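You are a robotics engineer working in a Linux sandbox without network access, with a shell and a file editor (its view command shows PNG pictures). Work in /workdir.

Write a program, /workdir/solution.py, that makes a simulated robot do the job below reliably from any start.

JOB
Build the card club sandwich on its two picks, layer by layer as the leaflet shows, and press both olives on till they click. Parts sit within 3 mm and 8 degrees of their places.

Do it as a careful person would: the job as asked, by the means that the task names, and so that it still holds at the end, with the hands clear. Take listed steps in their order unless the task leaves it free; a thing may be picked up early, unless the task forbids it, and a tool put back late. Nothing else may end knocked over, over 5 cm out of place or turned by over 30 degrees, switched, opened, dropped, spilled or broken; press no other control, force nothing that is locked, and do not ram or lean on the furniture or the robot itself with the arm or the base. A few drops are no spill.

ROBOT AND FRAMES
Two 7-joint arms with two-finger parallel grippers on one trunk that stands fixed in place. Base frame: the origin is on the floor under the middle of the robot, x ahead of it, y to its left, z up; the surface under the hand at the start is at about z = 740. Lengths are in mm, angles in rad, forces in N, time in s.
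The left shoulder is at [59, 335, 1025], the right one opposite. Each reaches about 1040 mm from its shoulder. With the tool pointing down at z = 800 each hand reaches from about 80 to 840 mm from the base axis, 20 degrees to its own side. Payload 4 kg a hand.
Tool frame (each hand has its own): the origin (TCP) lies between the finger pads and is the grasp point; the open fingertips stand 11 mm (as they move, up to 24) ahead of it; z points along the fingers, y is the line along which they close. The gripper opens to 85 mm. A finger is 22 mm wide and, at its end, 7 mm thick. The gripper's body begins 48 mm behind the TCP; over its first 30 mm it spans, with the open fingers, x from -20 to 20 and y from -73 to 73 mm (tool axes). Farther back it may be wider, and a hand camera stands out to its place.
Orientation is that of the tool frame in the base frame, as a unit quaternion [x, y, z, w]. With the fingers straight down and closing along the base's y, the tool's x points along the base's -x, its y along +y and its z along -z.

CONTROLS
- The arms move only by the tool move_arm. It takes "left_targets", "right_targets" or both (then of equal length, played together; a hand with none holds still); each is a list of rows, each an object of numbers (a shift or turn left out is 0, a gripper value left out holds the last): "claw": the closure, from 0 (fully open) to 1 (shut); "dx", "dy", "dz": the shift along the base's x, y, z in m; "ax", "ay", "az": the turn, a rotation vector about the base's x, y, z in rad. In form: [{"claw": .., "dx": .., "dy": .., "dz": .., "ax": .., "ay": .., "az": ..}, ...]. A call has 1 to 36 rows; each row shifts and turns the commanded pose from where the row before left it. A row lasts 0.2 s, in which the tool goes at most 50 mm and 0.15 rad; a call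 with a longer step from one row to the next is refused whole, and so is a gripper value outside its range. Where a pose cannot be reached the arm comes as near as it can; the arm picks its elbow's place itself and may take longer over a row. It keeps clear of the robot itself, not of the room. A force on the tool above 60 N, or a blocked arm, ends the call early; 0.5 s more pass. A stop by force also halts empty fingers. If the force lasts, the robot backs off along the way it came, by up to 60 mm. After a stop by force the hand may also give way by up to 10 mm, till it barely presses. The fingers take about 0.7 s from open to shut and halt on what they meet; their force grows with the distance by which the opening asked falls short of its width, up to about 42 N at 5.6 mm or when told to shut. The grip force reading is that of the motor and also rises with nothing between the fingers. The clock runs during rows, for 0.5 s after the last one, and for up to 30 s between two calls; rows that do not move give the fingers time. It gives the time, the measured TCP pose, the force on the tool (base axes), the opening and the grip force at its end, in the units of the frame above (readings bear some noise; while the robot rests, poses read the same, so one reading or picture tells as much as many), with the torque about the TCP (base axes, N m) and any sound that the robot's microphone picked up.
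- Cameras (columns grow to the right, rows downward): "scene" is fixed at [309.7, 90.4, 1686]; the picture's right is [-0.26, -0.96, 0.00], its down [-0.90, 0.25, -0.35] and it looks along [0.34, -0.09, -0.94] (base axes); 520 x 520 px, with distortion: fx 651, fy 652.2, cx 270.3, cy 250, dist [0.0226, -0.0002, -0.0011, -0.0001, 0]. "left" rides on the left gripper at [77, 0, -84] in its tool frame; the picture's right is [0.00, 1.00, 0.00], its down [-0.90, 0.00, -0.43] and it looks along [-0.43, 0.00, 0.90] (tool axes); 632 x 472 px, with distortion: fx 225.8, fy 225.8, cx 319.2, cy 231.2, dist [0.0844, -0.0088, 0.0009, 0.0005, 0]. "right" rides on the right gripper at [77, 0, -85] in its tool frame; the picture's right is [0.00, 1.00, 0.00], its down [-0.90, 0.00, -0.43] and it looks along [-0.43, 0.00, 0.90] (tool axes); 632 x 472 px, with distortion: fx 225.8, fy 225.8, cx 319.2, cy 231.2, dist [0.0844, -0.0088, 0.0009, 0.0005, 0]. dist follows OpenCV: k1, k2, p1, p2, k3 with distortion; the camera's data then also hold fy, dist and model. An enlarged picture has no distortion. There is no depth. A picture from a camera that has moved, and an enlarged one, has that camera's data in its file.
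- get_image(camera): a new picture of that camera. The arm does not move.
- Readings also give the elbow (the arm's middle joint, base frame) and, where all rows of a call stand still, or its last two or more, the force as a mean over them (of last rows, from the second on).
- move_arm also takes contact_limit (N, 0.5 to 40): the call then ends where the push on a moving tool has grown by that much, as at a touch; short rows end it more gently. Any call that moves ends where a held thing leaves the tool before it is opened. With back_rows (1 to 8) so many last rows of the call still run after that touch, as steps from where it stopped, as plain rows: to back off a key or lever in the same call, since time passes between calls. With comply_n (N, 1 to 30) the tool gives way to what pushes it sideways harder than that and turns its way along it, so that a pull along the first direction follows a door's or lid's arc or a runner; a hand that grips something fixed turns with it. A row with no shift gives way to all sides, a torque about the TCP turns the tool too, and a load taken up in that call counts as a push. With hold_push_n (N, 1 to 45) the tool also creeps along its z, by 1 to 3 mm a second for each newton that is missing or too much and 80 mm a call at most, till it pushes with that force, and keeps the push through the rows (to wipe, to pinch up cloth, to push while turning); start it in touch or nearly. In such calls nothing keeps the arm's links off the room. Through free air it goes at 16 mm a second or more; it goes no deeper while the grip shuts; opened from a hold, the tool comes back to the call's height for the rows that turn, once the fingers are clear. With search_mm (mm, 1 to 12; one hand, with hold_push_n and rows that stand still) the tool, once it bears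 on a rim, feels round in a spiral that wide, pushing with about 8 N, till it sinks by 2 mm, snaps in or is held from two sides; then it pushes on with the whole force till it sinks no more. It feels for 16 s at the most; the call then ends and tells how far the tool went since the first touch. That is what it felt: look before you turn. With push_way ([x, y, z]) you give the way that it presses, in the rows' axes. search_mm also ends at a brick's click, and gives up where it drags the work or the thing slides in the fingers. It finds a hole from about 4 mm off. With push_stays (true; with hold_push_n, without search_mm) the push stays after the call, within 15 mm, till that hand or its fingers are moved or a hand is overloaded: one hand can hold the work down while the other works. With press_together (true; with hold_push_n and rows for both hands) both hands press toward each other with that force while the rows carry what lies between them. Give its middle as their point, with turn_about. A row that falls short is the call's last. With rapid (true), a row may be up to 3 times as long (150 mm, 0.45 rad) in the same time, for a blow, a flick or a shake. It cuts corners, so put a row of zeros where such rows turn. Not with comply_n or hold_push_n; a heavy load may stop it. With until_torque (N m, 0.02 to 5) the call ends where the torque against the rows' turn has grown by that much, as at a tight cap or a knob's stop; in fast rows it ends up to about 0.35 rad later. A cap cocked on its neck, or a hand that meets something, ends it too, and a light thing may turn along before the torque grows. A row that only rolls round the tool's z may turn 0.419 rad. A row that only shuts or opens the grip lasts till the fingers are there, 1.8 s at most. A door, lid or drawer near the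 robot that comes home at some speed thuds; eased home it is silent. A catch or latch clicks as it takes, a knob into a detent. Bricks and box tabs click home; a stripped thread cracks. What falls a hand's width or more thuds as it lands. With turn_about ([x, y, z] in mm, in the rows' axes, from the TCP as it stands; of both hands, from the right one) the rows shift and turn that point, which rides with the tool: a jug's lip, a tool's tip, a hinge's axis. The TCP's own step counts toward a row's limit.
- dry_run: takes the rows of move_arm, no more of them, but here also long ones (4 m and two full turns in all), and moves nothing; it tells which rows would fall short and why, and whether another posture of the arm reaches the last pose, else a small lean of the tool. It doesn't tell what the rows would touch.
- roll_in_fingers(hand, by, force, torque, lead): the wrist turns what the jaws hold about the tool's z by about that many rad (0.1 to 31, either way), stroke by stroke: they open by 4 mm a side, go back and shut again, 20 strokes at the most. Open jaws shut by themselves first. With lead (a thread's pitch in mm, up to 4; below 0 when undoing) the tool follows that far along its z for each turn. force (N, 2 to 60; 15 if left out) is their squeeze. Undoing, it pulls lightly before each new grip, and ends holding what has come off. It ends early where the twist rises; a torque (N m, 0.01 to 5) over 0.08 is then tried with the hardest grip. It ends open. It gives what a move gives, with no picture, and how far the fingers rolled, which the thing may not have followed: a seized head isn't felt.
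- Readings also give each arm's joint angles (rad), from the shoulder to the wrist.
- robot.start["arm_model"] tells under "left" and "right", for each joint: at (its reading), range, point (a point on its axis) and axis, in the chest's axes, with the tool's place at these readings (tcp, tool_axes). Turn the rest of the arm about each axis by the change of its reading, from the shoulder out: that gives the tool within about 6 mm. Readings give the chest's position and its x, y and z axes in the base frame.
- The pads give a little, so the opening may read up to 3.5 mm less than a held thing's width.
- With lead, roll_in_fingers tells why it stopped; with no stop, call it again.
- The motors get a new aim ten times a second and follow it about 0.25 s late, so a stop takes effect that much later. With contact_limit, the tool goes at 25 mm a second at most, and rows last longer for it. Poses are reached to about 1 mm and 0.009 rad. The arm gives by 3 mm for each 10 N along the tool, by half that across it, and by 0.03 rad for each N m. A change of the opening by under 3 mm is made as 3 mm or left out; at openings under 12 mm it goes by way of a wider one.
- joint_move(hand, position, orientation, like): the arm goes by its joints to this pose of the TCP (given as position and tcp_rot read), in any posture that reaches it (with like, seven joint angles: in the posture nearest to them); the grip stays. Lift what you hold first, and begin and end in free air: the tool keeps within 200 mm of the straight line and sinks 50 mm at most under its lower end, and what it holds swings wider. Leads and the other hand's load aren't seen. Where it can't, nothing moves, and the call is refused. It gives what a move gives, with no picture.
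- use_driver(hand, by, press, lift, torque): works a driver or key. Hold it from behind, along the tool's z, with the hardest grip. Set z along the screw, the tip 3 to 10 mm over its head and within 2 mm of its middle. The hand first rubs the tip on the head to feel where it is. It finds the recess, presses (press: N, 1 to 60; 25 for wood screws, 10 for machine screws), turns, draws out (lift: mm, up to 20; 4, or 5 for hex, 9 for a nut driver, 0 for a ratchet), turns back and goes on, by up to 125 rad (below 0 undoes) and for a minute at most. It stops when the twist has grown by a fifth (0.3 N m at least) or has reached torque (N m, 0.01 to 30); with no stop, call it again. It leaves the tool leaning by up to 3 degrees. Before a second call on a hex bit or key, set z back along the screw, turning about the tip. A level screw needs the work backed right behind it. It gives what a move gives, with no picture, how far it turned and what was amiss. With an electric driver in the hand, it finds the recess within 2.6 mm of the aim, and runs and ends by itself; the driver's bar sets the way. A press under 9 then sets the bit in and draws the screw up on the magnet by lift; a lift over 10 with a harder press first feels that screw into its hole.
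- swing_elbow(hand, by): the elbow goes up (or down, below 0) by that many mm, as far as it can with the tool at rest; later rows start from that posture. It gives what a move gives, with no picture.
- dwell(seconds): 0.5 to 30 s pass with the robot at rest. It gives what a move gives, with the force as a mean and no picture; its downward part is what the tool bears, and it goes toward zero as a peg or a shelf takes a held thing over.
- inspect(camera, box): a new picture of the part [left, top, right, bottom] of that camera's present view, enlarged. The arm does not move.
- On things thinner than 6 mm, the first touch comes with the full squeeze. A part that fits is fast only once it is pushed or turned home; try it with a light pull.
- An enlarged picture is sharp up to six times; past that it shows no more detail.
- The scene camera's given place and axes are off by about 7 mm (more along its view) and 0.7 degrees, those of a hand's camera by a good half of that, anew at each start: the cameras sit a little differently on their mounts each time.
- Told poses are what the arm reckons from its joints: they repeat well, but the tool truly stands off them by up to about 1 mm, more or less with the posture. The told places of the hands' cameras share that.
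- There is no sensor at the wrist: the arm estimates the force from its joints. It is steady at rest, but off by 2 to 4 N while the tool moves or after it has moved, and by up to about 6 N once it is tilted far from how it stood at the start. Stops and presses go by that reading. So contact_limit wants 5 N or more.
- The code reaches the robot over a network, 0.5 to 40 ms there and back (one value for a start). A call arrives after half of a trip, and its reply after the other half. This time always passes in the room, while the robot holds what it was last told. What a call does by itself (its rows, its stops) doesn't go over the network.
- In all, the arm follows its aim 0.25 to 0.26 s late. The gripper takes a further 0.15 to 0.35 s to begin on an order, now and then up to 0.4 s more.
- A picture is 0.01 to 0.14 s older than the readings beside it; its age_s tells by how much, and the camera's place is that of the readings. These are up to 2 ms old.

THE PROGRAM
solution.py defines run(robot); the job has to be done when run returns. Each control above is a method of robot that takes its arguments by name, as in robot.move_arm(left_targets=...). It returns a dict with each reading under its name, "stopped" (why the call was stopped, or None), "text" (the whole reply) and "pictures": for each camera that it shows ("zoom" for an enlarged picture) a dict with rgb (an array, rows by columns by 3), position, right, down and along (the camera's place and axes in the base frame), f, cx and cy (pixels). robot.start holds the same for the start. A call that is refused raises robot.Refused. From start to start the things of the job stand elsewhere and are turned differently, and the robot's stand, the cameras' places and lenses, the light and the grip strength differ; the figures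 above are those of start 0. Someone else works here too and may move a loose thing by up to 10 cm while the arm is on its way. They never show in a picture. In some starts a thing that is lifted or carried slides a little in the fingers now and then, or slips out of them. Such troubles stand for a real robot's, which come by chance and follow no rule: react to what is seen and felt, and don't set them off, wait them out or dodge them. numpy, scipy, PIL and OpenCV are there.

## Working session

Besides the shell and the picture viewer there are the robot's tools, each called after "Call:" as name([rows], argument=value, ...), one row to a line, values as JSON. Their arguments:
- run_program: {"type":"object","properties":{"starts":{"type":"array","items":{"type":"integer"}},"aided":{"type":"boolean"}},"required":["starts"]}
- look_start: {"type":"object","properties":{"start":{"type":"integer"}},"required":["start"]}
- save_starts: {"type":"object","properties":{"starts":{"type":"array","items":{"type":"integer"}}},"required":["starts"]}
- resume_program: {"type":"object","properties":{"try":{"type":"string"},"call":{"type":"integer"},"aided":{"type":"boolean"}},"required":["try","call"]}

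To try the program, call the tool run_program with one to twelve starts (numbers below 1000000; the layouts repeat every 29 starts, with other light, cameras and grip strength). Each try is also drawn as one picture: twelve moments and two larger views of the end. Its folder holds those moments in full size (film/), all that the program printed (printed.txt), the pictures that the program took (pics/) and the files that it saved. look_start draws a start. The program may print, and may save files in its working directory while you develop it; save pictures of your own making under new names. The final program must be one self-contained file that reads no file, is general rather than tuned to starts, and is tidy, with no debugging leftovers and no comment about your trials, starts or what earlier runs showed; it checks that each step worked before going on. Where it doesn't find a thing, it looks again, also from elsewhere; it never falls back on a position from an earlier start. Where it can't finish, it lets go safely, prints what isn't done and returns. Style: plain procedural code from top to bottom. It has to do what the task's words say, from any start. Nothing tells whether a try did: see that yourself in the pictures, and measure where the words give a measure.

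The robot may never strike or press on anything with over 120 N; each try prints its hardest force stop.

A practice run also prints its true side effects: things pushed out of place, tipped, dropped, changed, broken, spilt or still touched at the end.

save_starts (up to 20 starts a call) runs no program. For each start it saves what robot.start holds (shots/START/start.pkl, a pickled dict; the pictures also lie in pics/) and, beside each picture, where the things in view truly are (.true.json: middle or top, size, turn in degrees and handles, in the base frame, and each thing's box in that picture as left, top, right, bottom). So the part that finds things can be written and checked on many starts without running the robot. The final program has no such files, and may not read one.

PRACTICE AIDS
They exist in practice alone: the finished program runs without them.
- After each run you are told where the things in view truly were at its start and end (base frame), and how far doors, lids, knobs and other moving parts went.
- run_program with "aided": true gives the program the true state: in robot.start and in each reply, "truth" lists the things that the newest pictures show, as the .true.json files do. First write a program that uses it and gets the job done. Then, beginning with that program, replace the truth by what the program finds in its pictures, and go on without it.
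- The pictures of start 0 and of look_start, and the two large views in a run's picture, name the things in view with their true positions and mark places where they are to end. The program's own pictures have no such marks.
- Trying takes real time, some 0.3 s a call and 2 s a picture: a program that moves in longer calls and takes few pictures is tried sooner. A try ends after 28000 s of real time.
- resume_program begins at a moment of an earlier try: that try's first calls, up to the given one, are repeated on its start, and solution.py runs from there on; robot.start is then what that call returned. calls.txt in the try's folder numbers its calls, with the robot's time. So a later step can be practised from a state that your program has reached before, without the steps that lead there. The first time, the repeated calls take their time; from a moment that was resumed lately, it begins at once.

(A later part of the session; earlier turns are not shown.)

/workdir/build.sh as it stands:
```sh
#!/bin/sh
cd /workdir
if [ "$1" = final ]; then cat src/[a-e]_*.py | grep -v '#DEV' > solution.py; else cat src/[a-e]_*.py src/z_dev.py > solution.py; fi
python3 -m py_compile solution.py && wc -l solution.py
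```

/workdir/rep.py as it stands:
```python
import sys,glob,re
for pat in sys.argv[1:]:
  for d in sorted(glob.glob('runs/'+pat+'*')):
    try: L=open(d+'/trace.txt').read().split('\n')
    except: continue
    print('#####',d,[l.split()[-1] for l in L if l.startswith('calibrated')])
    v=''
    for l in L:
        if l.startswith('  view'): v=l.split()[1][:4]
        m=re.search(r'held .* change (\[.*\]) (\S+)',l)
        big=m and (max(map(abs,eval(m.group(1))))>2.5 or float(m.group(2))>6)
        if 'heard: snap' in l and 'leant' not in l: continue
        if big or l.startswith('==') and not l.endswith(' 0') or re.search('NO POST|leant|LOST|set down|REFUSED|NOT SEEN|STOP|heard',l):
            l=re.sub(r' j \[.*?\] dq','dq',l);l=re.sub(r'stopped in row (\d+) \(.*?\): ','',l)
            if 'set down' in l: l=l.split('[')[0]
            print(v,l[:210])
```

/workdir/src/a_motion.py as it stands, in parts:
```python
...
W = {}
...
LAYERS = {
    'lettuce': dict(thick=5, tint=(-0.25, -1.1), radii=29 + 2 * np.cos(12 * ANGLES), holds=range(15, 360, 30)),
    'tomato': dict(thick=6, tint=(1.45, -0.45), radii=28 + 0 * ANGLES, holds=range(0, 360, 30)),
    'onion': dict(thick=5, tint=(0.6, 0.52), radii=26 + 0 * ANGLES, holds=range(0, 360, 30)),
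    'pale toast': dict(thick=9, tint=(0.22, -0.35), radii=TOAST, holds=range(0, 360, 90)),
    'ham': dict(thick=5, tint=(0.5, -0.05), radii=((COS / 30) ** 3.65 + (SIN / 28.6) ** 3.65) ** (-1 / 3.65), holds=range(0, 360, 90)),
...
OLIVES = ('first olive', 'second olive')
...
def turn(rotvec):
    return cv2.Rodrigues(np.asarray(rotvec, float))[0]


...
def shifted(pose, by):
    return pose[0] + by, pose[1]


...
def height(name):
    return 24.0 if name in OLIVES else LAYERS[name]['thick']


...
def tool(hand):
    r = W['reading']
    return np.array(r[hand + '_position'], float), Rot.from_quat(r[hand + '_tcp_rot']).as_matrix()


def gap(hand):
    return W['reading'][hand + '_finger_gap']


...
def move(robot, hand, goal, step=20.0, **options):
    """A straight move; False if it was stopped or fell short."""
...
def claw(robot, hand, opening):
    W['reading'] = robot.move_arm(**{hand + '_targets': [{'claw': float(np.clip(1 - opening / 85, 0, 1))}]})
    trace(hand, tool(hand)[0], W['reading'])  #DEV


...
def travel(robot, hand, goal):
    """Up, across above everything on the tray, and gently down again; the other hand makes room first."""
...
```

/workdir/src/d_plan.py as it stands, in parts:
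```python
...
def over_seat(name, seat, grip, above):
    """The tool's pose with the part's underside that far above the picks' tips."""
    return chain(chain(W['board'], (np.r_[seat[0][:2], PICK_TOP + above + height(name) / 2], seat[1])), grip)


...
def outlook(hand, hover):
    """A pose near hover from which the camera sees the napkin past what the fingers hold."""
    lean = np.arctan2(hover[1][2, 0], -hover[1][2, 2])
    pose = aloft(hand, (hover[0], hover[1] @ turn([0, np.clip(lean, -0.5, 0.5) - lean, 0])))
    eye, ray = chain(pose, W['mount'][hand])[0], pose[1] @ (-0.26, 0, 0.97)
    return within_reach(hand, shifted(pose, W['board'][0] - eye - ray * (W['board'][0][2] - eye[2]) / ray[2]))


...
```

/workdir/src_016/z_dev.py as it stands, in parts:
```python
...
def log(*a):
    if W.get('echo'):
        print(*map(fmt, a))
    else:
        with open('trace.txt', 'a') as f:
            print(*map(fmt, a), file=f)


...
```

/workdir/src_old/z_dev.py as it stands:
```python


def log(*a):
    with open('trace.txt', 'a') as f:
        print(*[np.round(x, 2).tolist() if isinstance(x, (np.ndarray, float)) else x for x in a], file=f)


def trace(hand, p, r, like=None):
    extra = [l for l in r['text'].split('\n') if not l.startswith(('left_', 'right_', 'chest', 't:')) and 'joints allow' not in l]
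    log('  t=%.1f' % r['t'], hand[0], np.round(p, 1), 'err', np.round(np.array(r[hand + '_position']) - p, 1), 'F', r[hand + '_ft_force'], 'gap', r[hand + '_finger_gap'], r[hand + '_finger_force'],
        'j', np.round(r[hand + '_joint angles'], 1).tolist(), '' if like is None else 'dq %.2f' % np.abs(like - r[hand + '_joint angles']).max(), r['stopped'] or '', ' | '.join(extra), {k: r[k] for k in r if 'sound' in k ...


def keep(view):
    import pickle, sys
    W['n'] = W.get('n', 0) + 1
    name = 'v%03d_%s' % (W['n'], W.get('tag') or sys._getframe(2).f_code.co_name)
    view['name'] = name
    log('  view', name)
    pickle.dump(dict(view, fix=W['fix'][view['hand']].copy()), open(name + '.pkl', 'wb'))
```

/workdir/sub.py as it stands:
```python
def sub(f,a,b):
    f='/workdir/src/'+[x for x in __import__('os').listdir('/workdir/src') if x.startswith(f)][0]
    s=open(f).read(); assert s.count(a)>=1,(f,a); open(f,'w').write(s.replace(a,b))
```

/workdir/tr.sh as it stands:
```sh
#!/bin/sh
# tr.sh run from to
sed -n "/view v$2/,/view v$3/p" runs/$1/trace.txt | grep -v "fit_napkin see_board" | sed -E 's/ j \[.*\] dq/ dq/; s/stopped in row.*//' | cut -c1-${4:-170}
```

```bash
cd /workdir && for s in 019_start18 019_start4 019_start12 016_start9; do echo $s; grep -E "claw" runs/$s/trace.txt | awk '{f=$(NF); g=$(NF-1); if (f>3) printf "%s/%s ", g,f}'; echo; done; ./tr.sh 019_start18 080 097 200
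```

```text
019_start18
59.6/15.5 55.6/15.6 52.0/16.0 57.6/15.2 60.0/15.8 60.0/15.4 60.0/16.0 60.0/16.1 50.8/15.1 57.6/15.3 26.0/27.0 17.6/26.9 0.0/21.5 21.6/26.8 17.6/26.6 0.0/21.6 
019_start4
59.7/23.6 55.9/23.4 52.0/24.1 57.6/24.0 60.0/24.6 50.8/24.0 57.6/24.2 17.7/40.9 0.0/32.8 17.7/40.8 0.0/32.5 
019_start12
59.5/17.2 56.0/17.7 52.0/19.4 57.6/22.1 60.1/24.5 50.8/21.9 57.6/19.5 18.5/28.7 0.0/23.5 17.6/28.6 17.9/28.7 0.0/23.1 
016_start9
59.5/15.6 55.8/17.0 52.0/15.3 57.5/16.2 59.8/19.4 50.7/15.4 57.5/15.5 57.5/16.1 25.5/26.4 17.7/26.7 0.0/21.7 18.4/26.6 0.0/19.4 
  view v080_slide_on
    fit see_threaded slide_on [672.7, -30.2, 830.0] yaw -4.8 z [-0.0, 0.0, 1.0] moved [0.09, -0.2, -0.12] hit 106 / 107
    threaded seeded toast 0.99 [0.09, -0.2, -0.12] 0.14
  t=410.8 move l [670.3, -29.7, 828.7] err [0.3, 0.1, -0.3] F [-0.8, 0.5, 1.7] gap 57.6 16.3   
  t=411.9 claw l [670.6, -29.6, 828.5] err [0.0, 0.0, 0.0] F [-0.8, 0.4, 1.9] gap 66.8 0.1   
  t=413.2 move l [670.6, -29.6, 878.5] err [-0.1, -1.0, 0.3] F [0.2, 0.5, -0.2] gap 66.8 0.1   
  view v081_add_part
    fit see_threaded add_part [672.8, -30.4, 811.5] yaw -4.4 z [-0.0, -0.0, 1.0] moved [0.02, -0.13, -0.59] hit 98 / 110
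    threaded seeded toast 0.9 [0.02, -0.13, -0.59] 0.37
== first olive 0
  grasp first olive 101.12 right [806.3, -246.6, 766.3] yaw 22.6 z [0.24, 0.1, -0.97] 26.07
  t=415.3 claw r [429.5, -469.8, 1000.0] err [0.0, 0.0, 0.0] F [1.3, -0.6, -1.5] gap 32.8 0.0   
  t=418.6 cross l [430.0, 470.0, 1000.0] err [-0.5, 0.7, -0.2] F [1.1, -1.2, 0.3] gap 66.8 0.1 dq 0.03  
  t=421.9 cross r [798.7, -249.8, 885.0] err [0.3, 0.5, 0.1] F [2.6, 0.7, -1.3] gap 32.8 0.1 dq 0.01  
  t=426.1 move r [798.7, -249.8, 797.2] err [-0.8, -0.3, -0.8] F [-0.9, -0.5, -0.8] gap 32.8 0.1   
  view v082_take
    fit fit_olive match_olive [804.6, -245.6, 748.4] yaw 32.3 z [0.51, -0.86, -0.06] moved [-0.01, -0.35, -0.78] hit 56 / 83
    fit fit_olive match_olive [805.7, -245.6, 750.8] yaw 34.5 z [0.54, -0.84, -0.06] moved [1.05, -0.05, 2.39] hit 82 / 83
    olive 1167 0.99
  grasp first olive 87.19 right [805.7, -245.7, 766.3] yaw 17.7 z [0.25, 0.08, -0.97] 26.07
  t=427.7 move r [801.2, -247.1, 783.7] err [0.6, -0.2, 1.1] F [0.1, -1.3, -0.8] gap 32.8 0.0   
  t=429.3 move r [805.7, -245.7, 766.3] err [-0.4, -0.4, -0.0] F [1.1, -1.3, -1.6] gap 32.8 0.1   
  t=430.4 claw r [805.3, -246.0, 766.5] err [0.0, 0.0, 0.0] F [1.0, -1.1, -1.1] gap 26.0 27.0   
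  t=432.3 move r [805.3, -246.0, 885.6] err [0.3, 0.4, -0.3] F [1.1, -1.3, -1.3] gap 26.0 27.0   
  view v083_measure_grip
    fit fit_olive see_held_olive [806.0, -245.9, 869.8] yaw 32.7 z [0.58, -0.81, 0.09] moved [0.43, -0.24, 2.05] hit 67 / 71
  held first olive [-3.8, 0.4, 15.0] yaw -18.3 z [0.31, 0.95, 0.0] change [0.86, 0.36, -1.89] 5.62
  seat first olive inf None
set down first olive [675.7, -160.7, 771.1] yaw -82.2 z [0.03, -0.26, -0.96]
  t=439.4 cross r [675.7, -160.7, 885.6] err [-0.5, -0.0, 0.1] F [0.3, -0.6, 0.5] gap 25.6 26.5 dq 0.02  
  t=444.2 move r [675.7, -160.7, 783.1] err [0.8, -0.2, 0.1] F [-1.8, 1.2, 0.5] gap 25.6 27.2   
  t=445.9 move r [675.7, -160.7, 771.1] err [-0.5, 0.3, 0.4] F [-0.2, 2.4, 0.0] gap 25.6 26.5   
  t=447.0 claw r [675.1, -160.5, 771.4] err [0.0, 0.0, 0.0] F [-0.2, 2.5, -0.7] gap 34.4 0.0   
  t=449.0 move r [675.1, -160.5, 884.9] err [-0.4, 0.1, -0.2] F [-0.9, -1.3, -0.1] gap 34.4 0.1   
== first olive 1
  grasp first olive 20.52 right [671.0, -162.5, 771.7] yaw -154.6 z [0.23, 0.11, -0.97] 17.87
  t=450.4 claw r [674.8, -160.5, 884.4] err [0.0, 0.0, 0.0] F [-1.1, -1.4, -0.2] gap 31.2 0.1   
  t=452.2 cross r [697.5, -40.3, 887.7] err [0.1, 0.1, -0.8] F [1.9, -1.4, -1.3] gap 31.2 0.0 dq 0.05  
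  t=453.8 cross r [737.9, 49.4, 925.4] err [0.1, 0.2, 0.1] F [1.8, -2.1, -0.9] gap 31.2 0.1 dq 0.03  
  t=456.3 cross r [854.5, 42.0, 1035.3] err [0.1, -0.2, -0.3] F [-0.8, -3.6, -1.3] gap 31.2 0.0 dq 0.05  
  t=460.5 cross r [663.6, -166.1, 885.1] err [-0.3, 0.3, 0.1] F [0.1, -2.4, 0.0] gap 31.2 0.2 dq 0.03  
  t=464.6 move r [663.6, -166.1, 802.6] err [0.5, -0.7, 0.2] F [-0.2, -0.6, 1.2] gap 31.2 0.1   
  view v084_take
    fit fit_olive match_olive [674.9, -162.9, 757.4] yaw -71.4 z [-0.94, -0.34, 0.05] moved [-1.46, 0.25, 1.06] hit 90 / 96
    fit fit_olive match_olive [674.9, -162.9, 757.4] yaw -71.0 z [-0.94, -0.35, 0.05] moved [0.07, 0.05, -0.05] hit 92 / 96
    olive 740 0.96
  grasp first olive 15.47 right [678.5, -161.3, 771.7] yaw -159.6 z [0.24, 0.09, -0.97] 17.88
  t=466.3 move r [674.1, -162.9, 789.1] err [-0.3, 0.6, -0.1] F [-0.6, -1.5, 0.5] gap 31.2 0.0   
  t=467.8 move r [678.5, -161.3, 771.7] err [0.1, 0.3, 0.3] F [0.1, -0.7, 1.2] gap 31.2 0.1   
  t=469.2 claw r [678.6, -161.0, 772.0] err [0.0, 0.0, 0.0] F [0.4, -0.4, 1.3] gap 17.6 26.9   
  t=471.1 move r [678.6, -161.0, 886.0] err [0.2, -0.2, 0.1] F [-0.7, -0.5, -1.2] gap 17.6 26.8   
  view v085_measure_grip
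    fit fit_olive see_held_olive [676.5, -162.6, 869.8] yaw -70.2 z [-0.94, -0.34, 0.01] moved [-1.72, -1.11, 1.7] hit 66 / 69
  held first olive [6.8, -0.5, 15.1] yaw -81.3 z [0.96, 0.0, -0.27] change [1.49, -0.45, -2.16] 0.6
  seat first olive 5.48 [-14.0, 0.0, 68.3] yaw -120.0 z [0.0, 0.0, 1.0]
REFUSED right [748.7, 95.14, 1009.78] [0.26, 0.81, -0.48, 1.44, -0.81, -0.2, -0.87] [-0.19, 0.95, -0.95, 1.3, -2.25, -1.03, -0.47] it found no way there; nothing moved
  t=472.9 move r [696.3, -97.1, 927.0] err [-0.1, 0.3, -0.2] F [-1.4, -4.3, 0.2] gap 17.6 27.0   
  t=474.6 move r [713.7, -33.0, 957.9] err [-0.2, -0.5, 0.1] F [-1.9, -2.1, -2.1] gap 17.6 26.9   
  t=476.3 move r [731.2, 31.1, 988.9] err [-0.7, 0.2, -0.9] F [-2.5, -3.4, -1.1] gap 17.6 27.2   
  t=478.0 move r [748.7, 95.1, 1009.8] err [0.6, 0.3, 1.3] F [-0.4, -4.2, -1.7] gap 17.6 27.2   
  t=482.1 cross r [610.4, 140.0, 932.5] err [0.4, -0.1, 0.3] F [2.2, -1.3, -0.4] gap 17.6 26.5 dq 0.02  
  t=483.9 cross r [578.4, 72.9, 894.2] err [-0.2, 0.1, -0.2] F [0.9, -1.0, -0.3] gap 17.6 26.4 dq 0.05  
  t=485.8 cross r [589.9, -22.3, 886.3] err [0.0, -0.4, 0.3] F [-2.3, -2.5, -2.1] gap 17.6 26.4 dq 0.02  
  view v086_thread
    fit fit_napkin fit_board [672.0, -30.9, 763.9] yaw 175.2 z [0.0, 0.0, 1.0] moved [0.0, 0.0, -0.02] hit 99 / 99
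  t=488.1 cross r [565.1, 100.1, 889.8] err [0.2, -0.5, -0.3] F [3.0, -0.9, -0.6] gap 17.6 26.9 dq 0.09  
  t=490.1 cross r [596.5, 151.5, 889.3] err [-0.2, 0.0, -0.3] F [0.0, -2.1, -0.1] gap 17.6 26.5 dq 0.06  
  t=494.1 cross r [669.6, -31.0, 900.1] err [-0.4, -0.5, -0.0] F [-2.1, -2.8, -1.7] gap 17.6 27.1 dq 0.03  
  t=496.7 move r [669.6, -31.0, 851.4] err [-0.0, 0.5, 0.2] F [-2.3, -2.0, -0.6] gap 17.6 26.9   
  view v087_measure_grip
    fit fit_olive see_held_olive [685.8, -31.7, 854.9] yaw 55.5 z [-0.02, 0.0, 1.0] moved [-0.11, -0.21, 0.8] hit 63 / 67
  held first olive [7.5, -0.2, 14.8] yaw -80.8 z [0.96, 0.0, -0.28] change [0.75, 0.22, -0.3] 0.86
    fit board_stayed thread [670.6, -29.8, 763.7] yaw 175.2 z [-0.0, 0.0, 1.0] moved [-1.35, 1.12, -0.21] hit 35 / 40
  t=498.1 move r [668.3, -29.6, 843.2] err [0.3, -0.2, 0.1] F [-2.1, -2.5, 0.5] gap 17.6 26.6   
  t=499.8 move r [668.3, -29.6, 834.2] err [0.3, 0.4, -0.2] F [-2.9, -2.2, 0.6] gap 17.6 27.1   
  view v088_slide_on
    fit fit_olive see_threaded [684.6, -31.0, 836.9] yaw 55.1 z [0.0, 0.0, 1.0] moved [-0.2, -0.38, -0.11] hit 63 / 67
    threaded first olive 0.94 [-0.2, -0.38, -0.11] 0.13
  t=500.8 move r [668.3, -29.6, 834.4] err [-0.0, -0.1, 0.4] F [-2.8, -3.0, -0.3] gap 17.6 26.6   
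  t=501.9 claw r [668.3, -29.7, 834.7] err [0.0, 0.0, 0.0] F [-3.1, -3.0, -0.4] gap 26.8 0.1   
  t=503.4 move r [668.3, -29.7, 898.7] err [-0.2, 0.0, 0.4] F [-3.2, -3.8, -2.6] gap 26.8 0.0   
  t=504.6 claw r [668.1, -29.7, 899.1] err [0.0, 0.0, 0.0] F [-3.4, -3.7, -2.4] gap 0.0 21.5   
  t=507.5 cross r [711.8, 131.9, 883.7] err [0.2, 0.3, -0.1] F [0.2, -1.4, -0.4] gap 0.0 22.1 dq 0.10  
  t=510.1 cross r [707.3, 195.0, 885.8] err [-0.1, -0.5, 0.2] F [0.5, -0.8, -1.2] gap 0.0 22.3 dq 0.08  
  t=514.4 cross r [685.1, -30.5, 902.8] err [0.3, -0.2, -0.1] F [1.6, -1.4, -1.4] gap 0.0 22.0 dq 0.03  
  view v089_press
    fit fit_napkin fit_board [672.2, -30.7, 764.3] yaw 175.3 z [0.0, -0.0, 1.0] moved [-0.01, 0.01, 0.04] hit 97 / 97
  view v090_press
    fit fit_olive see_threaded [685.8, -31.6, 833.6] yaw -0.0 z [-0.03, 0.0, 1.0] moved [-0.38, 0.26, 1.06] hit 94 / 96
    threaded first olive 0.98 [-0.38, 0.26, 1.06] 1.67
  t=516.1 move r [686.2, -31.9, 880.4] err [-0.5, 0.3, 0.3] F [1.8, 0.7, -0.3] gap 0.0 21.3   
  t=517.7 move r [686.2, -31.9, 871.4] err [0.3, 0.2, -0.2] F [0.6, 0.8, -0.3] gap 0.0 22.2   
  t=521.2 move r [686.2, -31.9, 837.2] err [1.2, 0.6, 28.2] F [-0.2, -0.6, 1.9] gap 0.0 16.9  STOP 
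  t=522.9 move r [686.2, -31.9, 892.4] err [-0.7, -0.4, -0.6] F [2.0, 0.5, -1.2] gap 0.0 21.8   
== second olive 0
  grasp second olive 114.37 right [804.9, -152.3, 766.6] yaw -177.4 z [0.26, 0.01, -0.97] 21.66
  t=524.3 claw r [685.5, -32.3, 891.7] err [0.0, 0.0, 0.0] F [2.0, 0.2, -1.3] gap 34.8 0.0   
  t=526.2 cross r [735.1, -100.8, 884.1] err [0.3, 0.1, 0.1] F [-1.1, 0.0, 0.3] gap 34.8 0.0 dq 0.04  
  t=528.1 cross r [796.6, -152.6, 884.8] err [0.0, -0.2, -0.1] F [-0.8, 1.1, -1.4] gap 34.8 0.1 dq 0.04  
  t=532.3 move r [796.6, -152.6, 797.5] err [0.2, 0.3, -0.3] F [2.1, -1.9, -1.5] gap 34.8 0.1   
  view v091_take
    fit fit_olive match_olive [803.9, -151.1, 750.6] yaw -61.4 z [0.86, 0.52, -0.03] moved [-1.02, 0.34, 1.06] hit 55 / 58
    fit fit_olive match_olive [804.0, -151.2, 750.6] yaw -61.8 z [0.85, 0.52, -0.03] moved [0.02, -0.0, -0.01] hit 57 / 59
    olive 745 0.97
  grasp second olive 98.63 right [805.9, -150.8, 766.7] yaw 31.6 z [0.22, 0.14, -0.97] 17.84
  t=534.5 move r [796.8, -152.3, 884.8] err [-0.1, -0.6, 0.5] F [-0.4, -1.2, -0.8] gap 34.8 0.2   
  t=535.6 claw r [796.4, -152.5, 885.2] err [0.0, 0.0, 0.0] F [-0.7, -1.2, -0.4] gap 24.8 0.0   
  t=539.5 cross r [784.0, -154.3, 886.9] err [0.0, 0.5, -0.1] F [0.8, -1.4, 0.9] gap 24.8 0.1 dq 0.05  
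  t=543.6 cross r [798.9, -155.2, 885.6] err [0.4, 0.3, -0.3] F [2.0, -2.0, -0.3] gap 24.8 0.0 dq 0.04  
  t=547.8 move r [798.9, -155.2, 797.6] err [-0.7, -0.3, 0.4] F [0.3, -0.4, 0.7] gap 24.8 0.0   
  view v092_take
    fit fit_olive match_olive [804.5, -150.8, 751.2] yaw -50.7 z [0.85, 0.52, 0.08] moved [0.45, 0.27, 1.78] hit 85 / 96
    fit fit_olive match_olive [804.8, -150.6, 752.2] yaw -48.4 z [0.85, 0.52, 0.11] moved [0.35, 0.17, 0.97] hit 93 / 96
    olive 1122 0.97
  grasp second olive 114.01 right [804.4, -151.1, 766.6] yaw 1.3 z [0.26, 0.01, -0.97] 21.66
  t=550.0 move r [798.2, -155.5, 885.6] err [0.2, 0.0, -0.0] F [1.0, -1.4, -1.5] gap 24.8 0.1   
  t=551.1 claw r [798.4, -155.5, 885.6] err [0.0, 0.0, 0.0] F [1.1, -1.0, -1.6] gap 34.8 0.1   
  t=553.6 cross r [796.1, -151.3, 884.8] err [0.3, -0.2, 0.2] F [0.0, -1.3, 0.2] gap 34.8 0.1 dq 0.02  
  t=557.9 move r [796.1, -151.3, 797.5] err [-0.4, -0.1, -0.3] F [-1.4, 0.2, 0.5] gap 34.8 0.1   
  view v093_take
    fit fit_olive match_olive [804.3, -150.7, 750.9] yaw -51.2 z [0.86, 0.5, 0.09] moved [0.77, -0.04, 1.8] hit 77 / 96
    fit fit_olive match_olive [804.9, -150.7, 752.2] yaw -49.0 z [0.86, 0.49, 0.12] moved [0.53, 0.05, 1.27] hit 93 / 96
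    olive 1121 0.97
  grasp second olive 105.59 right [804.3, -150.7, 766.6] yaw -0.3 z [0.26, -0.0, -0.97] 21.66
  t=559.5 move r [799.7, -150.7, 783.9] err [-0.3, 0.5, 0.5] F [-1.0, -0.6, 0.1] gap 34.8 0.1   
  t=561.1 move r [804.3, -150.7, 766.6] err [-0.1, 0.1, -0.9] F [-0.2, -2.5, 0.3] gap 34.8 0.0   
  t=562.4 claw r [804.2, -151.0, 766.8] err [0.0, 0.0, 0.0] F [0.2, -2.5, -0.1] gap 21.6 26.8   
  t=564.3 move r [804.2, -151.0, 885.8] err [-0.3, 0.1, -1.5] F [0.8, 0.3, -0.1] gap 21.6 26.6   
  view v094_measure_grip
    fit fit_olive see_held_olive [803.7, -149.9, 869.0] yaw -57.7 z [0.91, 0.41, 0.08] moved [0.16, 0.9, 2.55] hit 87 / 87
  held second olive [-4.2, -0.9, 14.7] yaw 84.9 z [0.89, -0.42, 0.16] change [0.81, -0.91, -2.42] 7.21
  seat second olive inf None
set down second olive [675.8, -160.1, 771.3] yaw 139.4 z [-0.2, 0.17, -0.97]
  t=572.6 cross r [675.8, -160.1, 885.8] err [-0.5, 0.0, -0.1] F [3.4, -1.9, -3.6] gap 21.6 27.0 dq 0.06  
  t=577.4 move r [675.8, -160.1, 783.3] err [0.7, 0.3, 0.4] F [3.3, 0.8, -0.9] gap 21.6 27.3   
  t=579.1 move r [675.8, -160.1, 771.3] err [0.1, -0.2, 0.6] F [2.9, 1.4, 1.0] gap 21.6 26.3   
  t=580.2 claw r [675.6, -160.5, 770.7] err [0.0, 0.0, 0.0] F [2.0, 1.1, -0.3] gap 31.2 0.1   
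  t=582.2 move r [675.6, -160.5, 885.2] err [0.4, 0.1, 0.8] F [2.2, -0.4, 0.2] gap 31.2 0.0   
== second olive 1
  grasp second olive 16.51 right [671.6, -160.1, 771.7] yaw 164.2 z [0.25, -0.07, -0.97] 17.85
  t=583.1 claw r [676.1, -160.4, 885.6] err [0.0, 0.0, 0.0] F [2.0, -0.3, 0.1] gap 31.2 0.1   
  t=586.1 cross r [663.6, -157.9, 885.1] err [-0.1, -0.7, 0.3] F [0.0, -3.0, 0.2] gap 31.2 0.2 dq 0.01  
  t=590.1 move r [663.6, -157.9, 802.6] err [-0.3, 0.6, -0.2] F [-0.7, -0.7, 1.2] gap 31.2 0.0   
  view v095_take
    fit fit_olive match_olive [675.8, -160.0, 756.6] yaw 78.3 z [-0.97, 0.25, 0.03] moved [0.23, 0.05, 0.19] hit 91 / 96
    fit fit_olive match_olive [675.6, -159.9, 756.8] yaw 78.9 z [-0.97, 0.25, 0.04] moved [-0.2, 0.06, 0.18] hit 94 / 96
    olive 729 0.98
  grasp second olive 13.26 right [678.8, -160.8, 771.7] yaw 165.3 z [0.25, -0.07, -0.97] 17.85
  t=591.9 move r [674.3, -159.6, 789.1] err [0.5, 0.1, -0.4] F [0.7, -0.9, 1.0] gap 31.2 0.2   
  t=593.4 move r [678.8, -160.8, 771.7] err [0.2, 0.1, 0.7] F [1.1, -0.5, 0.7] gap 31.2 0.0   
  t=594.7 claw r [679.0, -160.6, 772.3] err [0.0, 0.0, 0.0] F [0.7, -0.9, 0.1] gap 17.6 26.6   
  t=596.6 move r [679.0, -160.6, 886.0] err [0.0, -0.5, 1.0] F [-1.4, 0.7, -2.0] gap 17.6 26.8   
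  view v096_measure_grip
    fit fit_olive see_held_olive [678.2, -161.2, 869.5] yaw 72.1 z [-0.97, 0.26, -0.03] moved [-0.26, -0.19, 0.85] hit 57 / 70
    fit fit_olive match_olive [678.4, -161.3, 868.9] yaw 80.6 z [-0.97, 0.25, 0.05] moved [0.97, -0.43, 1.44] hit 49 / 74
    fit fit_olive match_olive [676.7, -160.9, 870.7] yaw 77.5 z [-0.97, 0.25, 0.02] moved [-1.65, 0.36, 1.84] hit 64 / 69
    olive 684 0.93
  held second olive [6.4, -0.3, 15.1] yaw 63.9 z [0.96, -0.0, -0.28] change [1.09, -0.28, -2.36] 1.27
  seat second olive 5.91 [14.0, 0.0, 68.3] yaw 150.0 z [0.0, 0.0, 1.0]
  t=608.3 cross r [589.4, -24.3, 886.2] err [0.3, 0.3, 0.4] F [-1.1, -1.5, -2.3] gap 18.0 27.0 dq 0.04  
  view v097_thread
```

```bash
cd /workdir && cat > ed.py <<'EOF'
from sub import sub
sub('d_', "height(name) / 2 + 2.5", "height(name) / 2 + 4.5")
sub('e_', '''        board = W['board']
        if not travel(robot, hand, outlook(hand, over_seat(name, seat, grip, 10))):
''', '''        board = W['board']
        if sabotage(robot, hand, name, 'way', outlook(hand, over_seat(name, seat, grip, 10))):  #DEV
            continue  #DEV
        if not travel(robot, hand, outlook(hand, over_seat(name, seat, grip, 10))):
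''')
sub('e_', '''        hover = over_seat(name, seat, grip, 10)
        if not (move''', '''        hover = over_seat(name, seat, grip, 10)
        if sabotage(robot, hand, name, 'near', hover):  #DEV
            continue  #DEV
        if not (move''')
EOF
python3 ed.py && cat >> src/z_dev.py <<'EOF'


SABOTAGE = 0


def sabotage(robot, hand, name, where, goal):
    if not SABOTAGE:
        return False
    rng = np.random.default_rng(int(abs(robot.start['left_position'][0]) * 10) + 1000 * (list(LAYERS) + list(OLIVES)).index(name) + SABOTAGE)
    done = W.setdefault('sab', [])
    if name in done or where != rng.choice(['way', 'near', 'near']):
        return False
    done.append(name)
    k = rng.uniform(0.3, 1) if where == 'way' else rng.choice([0, rng.uniform(0, 1), 1])
    p, R = tool(hand)
    if name in OLIVES and where == 'near':
        travel(robot, hand, shifted(goal, (1 - k) * (p - goal[0])))
    elif where == 'way':
        travel(robot, hand, (p + k * (goal[0] - p), goal[1]))
    else:
        move(robot, hand, (p + k * (goal[0] - p), turn(k * Rot.from_matrix(goal[1] @ R.T).as_rotvec()) @ R))
    log('SABOTAGE', name, where, float(k))
    claw(robot, hand, gap(hand) + 5)
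    claw(robot, hand, W['asked'])
    return True
EOF
sed -i 's/^SABOTAGE = 0/SABOTAGE = 1/' src/z_dev.py && sed -i "s/NO POST|leant/SABOT|found |NO POST|leant/" rep.py && sed -i "s/if 'heard: snap' in l/if l.startswith('==' ): started=True\n        if l.startswith('found') and not started: continue\n        if 'heard: snap' in l/; s/^    v=''/    v='';started=False/" rep.py && ./build.sh
```

```text
1316 solution.py
```

Call:
run_program(starts=[22,23,24,25])

```text
start 22: the program ran to its end; ended at 552 s after 373 calls; force stops 0; side effects: none; picture: runs/020_start22/film.png
truly, at the start (base frame, mm): sandwich board with two picks middle [648.0, -65.0, 788.0], turned -89.0 degrees; card lettuce leaf middle [711.0, -315.0, 755.0], turned -81.0 degrees; card tomato round middle [601.0, 84.0, 756.0], turned -101.0 degrees; card onion round middle [605.0, -216.0, 755.0], turned -74.0 degrees; pale card toast middle [705.0, 185.0, 757.0], turned -95.0 degrees; thick card ham middle [606.0, -316.0, 755.0], turned -79.0 degrees; thick card cheese middle [706.0, 85.0, 755.0], turned -103.0 degrees; seeded card toast middle [600.0, 184.0, 757.0], turned -84.0 degrees; wooden olive middle [706.0, -169.0, 754.0], turned 83.0 degrees; wooden olive middle [689.0, -228.0, 754.0], turned -69.0 degrees; sandwich project tray middle [648.0, -65.0, 748.0], turned -89.0 degrees; club sandwich leaflet middle [920.0, -121.0, 873.0], turned -88.0 degrees
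truly, at the end (base frame, mm): sandwich board with two picks middle [653.0, -66.0, 788.0], turned -89.0 degrees; card lettuce leaf middle [653.0, -66.0, 774.0], turned 91.0 degrees; card tomato round middle [653.0, -66.0, 780.0], turned -88.0 degrees; card onion round middle [652.0, -65.0, 785.0], turned -89.0 degrees; pale card toast middle [652.0, -65.0, 792.0], turned -89.0 degrees; thick card ham middle [652.0, -66.0, 799.0], turned -89.0 degrees; thick card cheese middle [677.0, 43.0, 747.0], turned -86.0 degrees; seeded card toast middle [600.0, 184.0, 757.0], turned -84.0 degrees; wooden olive middle [704.0, -168.0, 754.0], turned 173.0 degrees; wooden olive middle [687.0, -229.0, 754.0], turned -159.0 degrees
Not done: cheese, seeded toast, first olive, second olive

start 23: the program ran to its end; ended at 637 s after 388 calls; force stops 0; side effects: none; picture: runs/020_start23/film.png
truly, at the start (base frame, mm): sandwich board with two picks middle [630.0, -121.0, 788.0], turned -15.0 degrees; card lettuce leaf middle [705.0, -390.0, 755.0], turned -82.0 degrees; card tomato round middle [600.0, 10.0, 756.0], turned -102.0 degrees; card onion round middle [600.0, -290.0, 755.0], turned -75.0 degrees; pale card toast middle [705.0, 110.0, 757.0], turned -96.0 degrees; thick card ham middle [600.0, -390.0, 755.0], turned -80.0 degrees; thick card cheese middle [705.0, 10.0, 755.0], turned -104.0 degrees; seeded card toast middle [600.0, 110.0, 757.0], turned -85.0 degrees; wooden olive middle [674.0, -301.0, 754.0], turned -115.0 degrees; wooden olive middle [729.0, -317.0, 754.0], turned -18.0 degrees; sandwich project tray middle [645.0, -140.0, 748.0], turned -90.0 degrees
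truly, at the end (base frame, mm): sandwich board with two picks middle [634.0, -120.0, 788.0], turned -16.0 degrees; card lettuce leaf middle [633.0, -121.0, 774.0], turned -16.0 degrees; card tomato round middle [634.0, -121.0, 780.0], turned 164.0 degrees; card onion round middle [634.0, -121.0, 785.0], turned -16.0 degrees; pale card toast middle [633.0, -121.0, 792.0], turned 164.0 degrees; thick card ham middle [633.0, -121.0, 799.0], turned 164.0 degrees; thick card cheese middle [633.0, -121.0, 804.0], turned 164.0 degrees; seeded card toast middle [633.0, -121.0, 811.0], turned -16.0 degrees; wooden olive middle [620.0, -116.0, 830.0], turned 150.0 degrees; wooden olive middle [647.0, -124.0, 830.0], turned -73.0 degrees
The sandwich is built and both olives have clicked.

start 24: the program ran to its end; ended at 778 s after 445 calls; force stops 0; side effects: none; picture: runs/020_start24/film.png
truly, at the start (base frame, mm): sandwich board with two picks middle [634.0, -44.0, 788.0], turned -135.0 degrees; card lettuce leaf middle [705.0, -290.0, 755.0], turned -82.0 degrees; card tomato round middle [600.0, 110.0, 756.0], turned -102.0 degrees; card onion round middle [600.0, -190.0, 755.0], turned -75.0 degrees; pale card toast middle [705.0, 210.0, 757.0], turned -96.0 degrees; thick card ham middle [600.0, -290.0, 755.0], turned -80.0 degrees; thick card cheese middle [705.0, 110.0, 755.0], turned -104.0 degrees; seeded card toast middle [600.0, 210.0, 757.0], turned -85.0 degrees; wooden olive middle [731.0, -168.0, 754.0], turned -90.0 degrees; wooden olive middle [733.0, -221.0, 754.0], turned -19.0 degrees; sandwich project tray middle [645.0, -40.0, 748.0], turned -90.0 degrees
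truly, at the end (base frame, mm): sandwich board with two picks middle [632.0, -42.0, 788.0], turned -135.0 degrees; card lettuce leaf middle [632.0, -43.0, 774.0], turned -135.0 degrees; card tomato round middle [633.0, -42.0, 780.0], turned -135.0 degrees; card onion round middle [632.0, -43.0, 785.0], turned -135.0 degrees; pale card toast middle [632.0, -43.0, 792.0], turned -135.0 degrees; thick card ham middle [633.0, -43.0, 799.0], turned 45.0 degrees; thick card cheese middle [632.0, -43.0, 804.0], turned -134.0 degrees; seeded card toast middle [632.0, -42.0, 811.0], turned -134.0 degrees; wooden olive middle [622.0, -52.0, 830.0], turned -68.0 degrees; wooden olive middle [642.0, -33.0, 830.0], turned -151.0 degrees
The sandwich is built and both olives have clicked.

start 25: the program ran to its end; ended at 1136 s after 666 calls; force stops 0; side effects: none; picture: runs/020_start25/film.png
truly, at the start (base frame, mm): sandwich board with two picks middle [645.0, -40.0, 788.0], turned -90.0 degrees; card lettuce leaf middle [705.0, -290.0, 755.0], turned -82.0 degrees; card tomato round middle [600.0, 110.0, 756.0], turned -102.0 degrees; card onion round middle [600.0, -190.0, 755.0], turned -75.0 degrees; pale card toast middle [705.0, 210.0, 757.0], turned -96.0 degrees; thick card ham middle [600.0, -290.0, 755.0], turned -80.0 degrees; thick card cheese middle [705.0, 110.0, 755.0], turned -104.0 degrees; seeded card toast middle [600.0, 210.0, 757.0], turned -85.0 degrees; wooden olive middle [760.0, -163.0, 754.0], turned 28.0 degrees; wooden olive middle [763.0, -239.0, 754.0], turned -46.0 degrees; sandwich project tray middle [645.0, -40.0, 748.0], turned -90.0 degrees
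truly, at the end (base frame, mm): sandwich board with two picks middle [590.0, -1.0, 788.0], turned -87.0 degrees; card lettuce leaf middle [590.0, 0.0, 774.0], turned -87.0 degrees; card tomato round middle [589.0, -1.0, 780.0], turned -87.0 degrees; card onion round middle [589.0, -1.0, 785.0], turned -87.0 degrees; pale card toast middle [589.0, -1.0, 792.0], turned -87.0 degrees; thick card ham middle [589.0, -2.0, 799.0], turned -87.0 degrees; thick card cheese middle [590.0, -1.0, 804.0], turned -88.0 degrees; seeded card toast middle [590.0, -1.0, 811.0], turned -87.0 degrees; wooden olive middle [590.0, -15.0, 830.0], turned -146.0 degrees; wooden olive middle [589.0, 13.0, 830.0], turned -52.0 degrees
The sandwich is built and both olives have clicked.
```

```bash
cd /workdir && python3 rep.py 020 | grep -v "LOST\|^v... == " | cut -c1-170
```

```text
##### runs/020_start22 ['0.34', '0.56']
v028 SABOTAGE lettuce way 0.81
v030 found lettuce [639.2, -127.3, 766.6] yaw 76.8 z [-0.02, 0.0, 1.0]
v039 SABOTAGE tomato near 1.0
v045 found tomato [648.1, -66.5, 779.4] yaw 92.1 z [0.01, -0.0, 1.0]
v048 SABOTAGE onion near 1.0
v051 found onion [640.5, -66.8, 818.9] yaw -93.5 z [0.01, 0.39, 0.92]
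v055 found onion [639.4, -67.1, 822.1] yaw -94.6 z [-0.06, 0.43, 0.9]
v059 found onion [639.8, -66.0, 818.3] yaw -83.3 z [0.07, -0.36, 0.93]
v063 found onion [642.5, -66.5, 803.4] yaw -92.3 z [0.04, -0.1, 0.99]
v067 found onion [642.7, -66.9, 804.3] yaw 81.2 z [-0.43, -0.02, 0.9]
v072 found onion [641.1, -65.8, 811.8] yaw 91.9 z [0.14, -0.2, 0.97]
v076 found onion [642.2, -66.6, 803.8] yaw 83.0 z [0.02, -0.12, 0.99]
v081 found onion [643.3, -65.8, 804.3] yaw 89.2 z [0.06, 0.01, 1.0]
v086 found onion [647.3, -67.6, 803.9] yaw -95.2 z [-0.03, -0.13, 0.99]
v090 found onion [646.9, -68.7, 803.8] yaw 83.7 z [-0.01, -0.02, 1.0]
v098 SABOTAGE pale toast way 0.82
v100 found pale toast [641.5, -23.6, 782.2] yaw -76.9 z [-0.11, 0.51, 0.85]
v108 SABOTAGE ham way 0.41
v110 found ham [626.4, -224.7, 754.6] yaw -88.7 z [0.2, -0.03, 0.98]
v118 SABOTAGE cheese way 0.35
v118   t=529.5 claw l [676.2, 40.4, 882.8] err [0.0, 0.0, 0.0] F [0.1, 2.3, 0.1] gap 56.0 0.0   heard: thud
v120 found cheese [676.9, 41.8, 745.6] yaw -85.8 z [-0.02, 0.0, 1.0]
v122 found cheese [676.7, 41.7, 745.5] yaw -85.8 z [-0.02, 0.0, 1.0]
v124 found cheese [676.7, 41.7, 745.5] yaw -85.8 z [-0.01, 0.0, 1.0]
v126 found cheese [676.7, 41.7, 745.5] yaw -85.8 z [-0.02, 0.0, 1.0]
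v128 found cheese [676.7, 41.7, 745.5] yaw -85.8 z [-0.01, 0.0, 1.0]
v130 found cheese [676.7, 41.7, 745.5] yaw -85.8 z [-0.01, 0.0, 1.0]
v132 found cheese [676.7, 41.7, 745.6] yaw -85.8 z [-0.01, 0.0, 1.0]
v134 found cheese [676.7, 41.7, 745.5] yaw -85.8 z [-0.01, 0.0, 1.0]
v136 found cheese [676.7, 41.7, 745.5] yaw -85.8 z [-0.01, 0.0, 1.0]
v138 found cheese [676.7, 41.7, 745.5] yaw -85.8 z [-0.01, 0.0, 1.0]
v140 found cheese [676.7, 41.7, 745.6] yaw -85.8 z [-0.01, 0.0, 1.0]
##### runs/020_start23 ['0.31', '0.26']
v027 SABOTAGE lettuce way 0.5
v027   t=135.2 claw r [668.0, -266.3, 879.2] err [0.0, 0.0, 0.0] F [0.0, 0.1, -0.7] gap 64.7 0.0   heard: thud
v029 found lettuce [668.7, -265.8, 758.0] yaw -14.9 z [0.0, 0.31, 0.95]
v038 SABOTAGE tomato near 1.0
v040 found tomato [631.6, -120.8, 778.2] yaw -15.2 z [-0.01, -0.0, 1.0]
v043 SABOTAGE onion near 1.0
v046 found onion [623.8, -121.8, 820.8] yaw -24.9 z [-0.1, -0.45, 0.89]
v050 found onion [625.3, -120.7, 803.6] yaw -13.0 z [0.01, 0.09, 1.0]
v059 SABOTAGE pale toast near 0.0
v061 found pale toast [544.5, -105.6, 761.4] yaw -5.9 z [-0.39, 0.1, 0.92]
v070 SABOTAGE ham near 0.47
v088 found ham [627.5, -107.7, 821.9] yaw -14.8 z [0.21, 0.8, 0.57]
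v096 SABOTAGE cheese way 0.84
v098 found cheese [640.7, -36.4, 755.6] yaw -49.0 z [0.09, 0.32, 0.94]
v107 SABOTAGE seeded toast near 0.0
v109 found seeded toast [618.2, -202.2, 759.2] yaw -35.3 z [-0.08, -0.29, 0.95]
v118 SABOTAGE first olive near 1.0
v118   t=560.7 move r [650.9, -137.3, 920.9] err [0.2, -0.7, -30.9] F [-0.7, 0.6, -0.4] gap 0.0 25.4  STOP the held thing left the tool; the commanded pose is now the mea
v121 found first olive [647.9, -123.9, 828.0] yaw -0.0 z [-0.0, 0.0, 1.0]
v126 SABOTAGE second olive near 1.0
v126   t=614.4 move r [611.8, -106.8, 920.5] err [-0.3, 0.1, -34.2] F [-5.3, -5.3, -1.5] gap 0.0 25.7  STOP the held thing left the tool; the commanded pose is now the me
v128 found second olive [622.0, -115.7, 828.0] yaw 0.0 z [0.0, 0.0, 1.0]
##### runs/020_start24 ['0.55', '0.32']
v028 SABOTAGE lettuce near 0.0
v030 found lettuce [581.4, 11.4, 762.2] yaw 43.5 z [-0.26, 0.26, 0.93]
v039 SABOTAGE tomato near 1.0
v042 found tomato [633.3, -43.6, 778.3] yaw 45.9 z [-0.02, -0.01, 1.0]
v045 SABOTAGE onion near 1.0
v048 found onion [624.4, -44.8, 815.9] yaw 43.4 z [0.23, 0.13, 0.96]
v053 found onion [625.9, -42.7, 815.5] yaw 54.5 z [-0.32, 0.37, 0.87]
v057 found onion [624.1, -44.7, 813.6] yaw 43.2 z [0.21, 0.09, 0.97]
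v063 found onion [628.0, -44.5, 797.4] yaw 41.6 z [-0.01, -0.01, 1.0]
v067 found onion [627.1, -45.7, 796.6] yaw 43.2 z [-0.02, -0.05, 1.0]
v070   held onion [-0.0, 0.1, 20.7] yaw 6.4 z [0.01, 0.01, -1.0] change [-0.35, 0.06, 1.08] 6.69
v077 SABOTAGE pale toast near 1.0
v081 found pale toast [630.9, -46.1, 792.5] yaw 46.3 z [-0.01, 0.0, 1.0]
v083   held ham [0.6, 1.3, 17.0] yaw -0.4 z [0.0, 0.0, -1.0] change [0.14, 1.3, 4.39] 0.61
v084 SABOTAGE ham near 1.0
v088 found ham [631.4, -45.3, 799.7] yaw 45.6 z [-0.0, 0.0, 1.0]
v091 SABOTAGE cheese near 0.23
v093 found cheese [629.5, 9.2, 784.2] yaw 24.8 z [0.11, 0.73, 0.67]
v102 SABOTAGE seeded toast near 0.81
v104 found seeded toast [584.2, 13.0, 759.3] yaw 47.2 z [-0.27, 0.27, 0.92]
v113 SABOTAGE first olive near 0.0
v113   t=605.0 claw r [590.9, -121.5, 886.8] err [0.0, 0.0, 0.0] F [-0.2, 1.3, -1.5] gap 22.4 0.0   heard: thud
v117 found first olive [606.0, -89.3, 772.0] yaw -54.9 z [0.82, 0.57, 0.0]
v119 set down first olive 
v126   t=703.2 move r [641.6, -35.9, 835.7] err [1.8, 0.5, 30.7] F [-1.8, 1.9, 2.0] gap 0.0 17.5  STOP the force on the tool changed by as much as was asked; the commande
v131 SABOTAGE second olive near 1.0
v131   t=753.1 move r [622.4, -74.8, 911.0] err [-0.5, 1.5, -14.0] F [-0.4, 1.1, -0.8] gap 0.0 22.6  STOP the held thing left the tool; the commanded pose is now the meas
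v133 found second olive [621.5, -52.4, 828.0] yaw -0.0 z [0.0, 0.0, 1.0]
##### runs/020_start25 ['13.25', '0.51', '0.49']
v035 SABOTAGE lettuce near 0.75
v037 found lettuce [533.2, 0.1, 769.9] yaw -86.1 z [-0.28, -0.01, 0.96]
v045 SABOTAGE tomato way 0.54
v047 found tomato [596.4, 68.6, 765.4] yaw -86.9 z [-0.01, -0.01, 1.0]
v056 SABOTAGE onion near 0.3
v059 found onion [574.2, -0.3, 818.5] yaw -55.2 z [-0.01, 0.23, 0.97]
v063 found onion [574.4, -0.3, 819.1] yaw -55.6 z [-0.03, 0.2, 0.98]
v067 found onion [574.1, -0.2, 819.3] yaw -55.5 z [-0.03, 0.19, 0.98]
v071 found onion [574.0, -0.5, 819.6] yaw -55.1 z [-0.02, 0.21, 0.98]
v075 found onion [574.5, -0.3, 818.6] yaw -55.7 z [-0.04, 0.25, 0.97]
v115 found onion [571.3, -1.3, 806.6] yaw -87.2 z [-0.84, -0.04, 0.53]
v122   t=485.8 move l [704.1, 209.5, 879.4] err [-1.1, 0.1, -23.2] F [2.0, 0.2, -0.3] gap 52.4 0.2  STOP the held thing left the tool; the commanded pose is now the measu
v124 found pale toast [703.7, 208.2, 758.4] yaw 84.7 z [-0.0, -0.01, 1.0]
v127 SABOTAGE pale toast near 0.6
v129 found pale toast [481.5, -2.9, 755.3] yaw -83.5 z [-0.31, -0.01, 0.95]
v138 SABOTAGE ham near 1.0
v143 found ham [579.4, -2.7, 835.8] yaw -91.6 z [-0.21, 0.37, 0.91]
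v149 found ham [578.5, -3.1, 832.9] yaw -91.9 z [-0.18, 0.35, 0.92]
v155 found ham [578.3, -1.0, 833.1] yaw -82.6 z [-0.15, -0.38, 0.91]
v161 found ham [578.0, -0.5, 833.5] yaw -83.5 z [-0.13, -0.35, 0.93]
v167 found ham [578.3, -2.9, 832.1] yaw -92.6 z [-0.19, 0.36, 0.91]
v174 found ham [578.9, -3.3, 829.4] yaw -89.9 z [-0.1, 0.28, 0.95]
v180 found ham [578.0, -3.2, 833.5] yaw -91.9 z [-0.16, 0.34, 0.92]
v186 found ham [578.2, -3.1, 832.8] yaw -91.4 z [-0.14, 0.34, 0.93]
v191 found ham [585.6, -1.4, 800.7] yaw 92.4 z [-0.01, -0.0, 1.0]
v193 SABOTAGE cheese way 0.31
v193   t=780.7 claw l [662.7, 68.7, 881.2] err [0.0, 0.0, 0.0] F [2.2, 0.4, -0.8] gap 56.0 0.0   heard: thud
v195 found cheese [654.0, 84.8, 757.0] yaw -64.5 z [0.19, 0.3, 0.94]
v204 SABOTAGE seeded toast near 1.0
v210 found seeded toast [575.6, 1.1, 830.0] yaw -87.8 z [-0.65, -0.03, 0.76]
v222 found first olive [764.0, -238.1, 754.0] yaw 43.9 z [0.69, -0.72, -0.0]
v224   held first olive [-8.7, 0.3, 13.5] yaw -88.9 z [1.0, -0.01, -0.02] change [-7.89, 0.28, -2.12] 45.75
v225 SABOTAGE first olive near 0.0
v225   t=941.1 claw r [521.4, 48.9, 886.3] err [0.0, 0.0, 0.0] F [-3.8, 2.0, 2.5] gap 22.7 0.0   heard: thud
v229 found first olive [458.7, -62.2, 749.0] yaw 61.2 z [-0.88, 0.48, -0.0]
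v238 set down second olive 
v240 SABOTAGE second olive way 0.73
v240   t=1069.0 claw r [630.3, -118.1, 886.2] err [0.0, 0.0, 0.0] F [0.2, 1.8, 0.7] gap 22.7 0.1   heard: thud
v243 found second olive [604.2, -99.7, 754.0] yaw -15.4 z [0.27, 0.96, 0.0]
```

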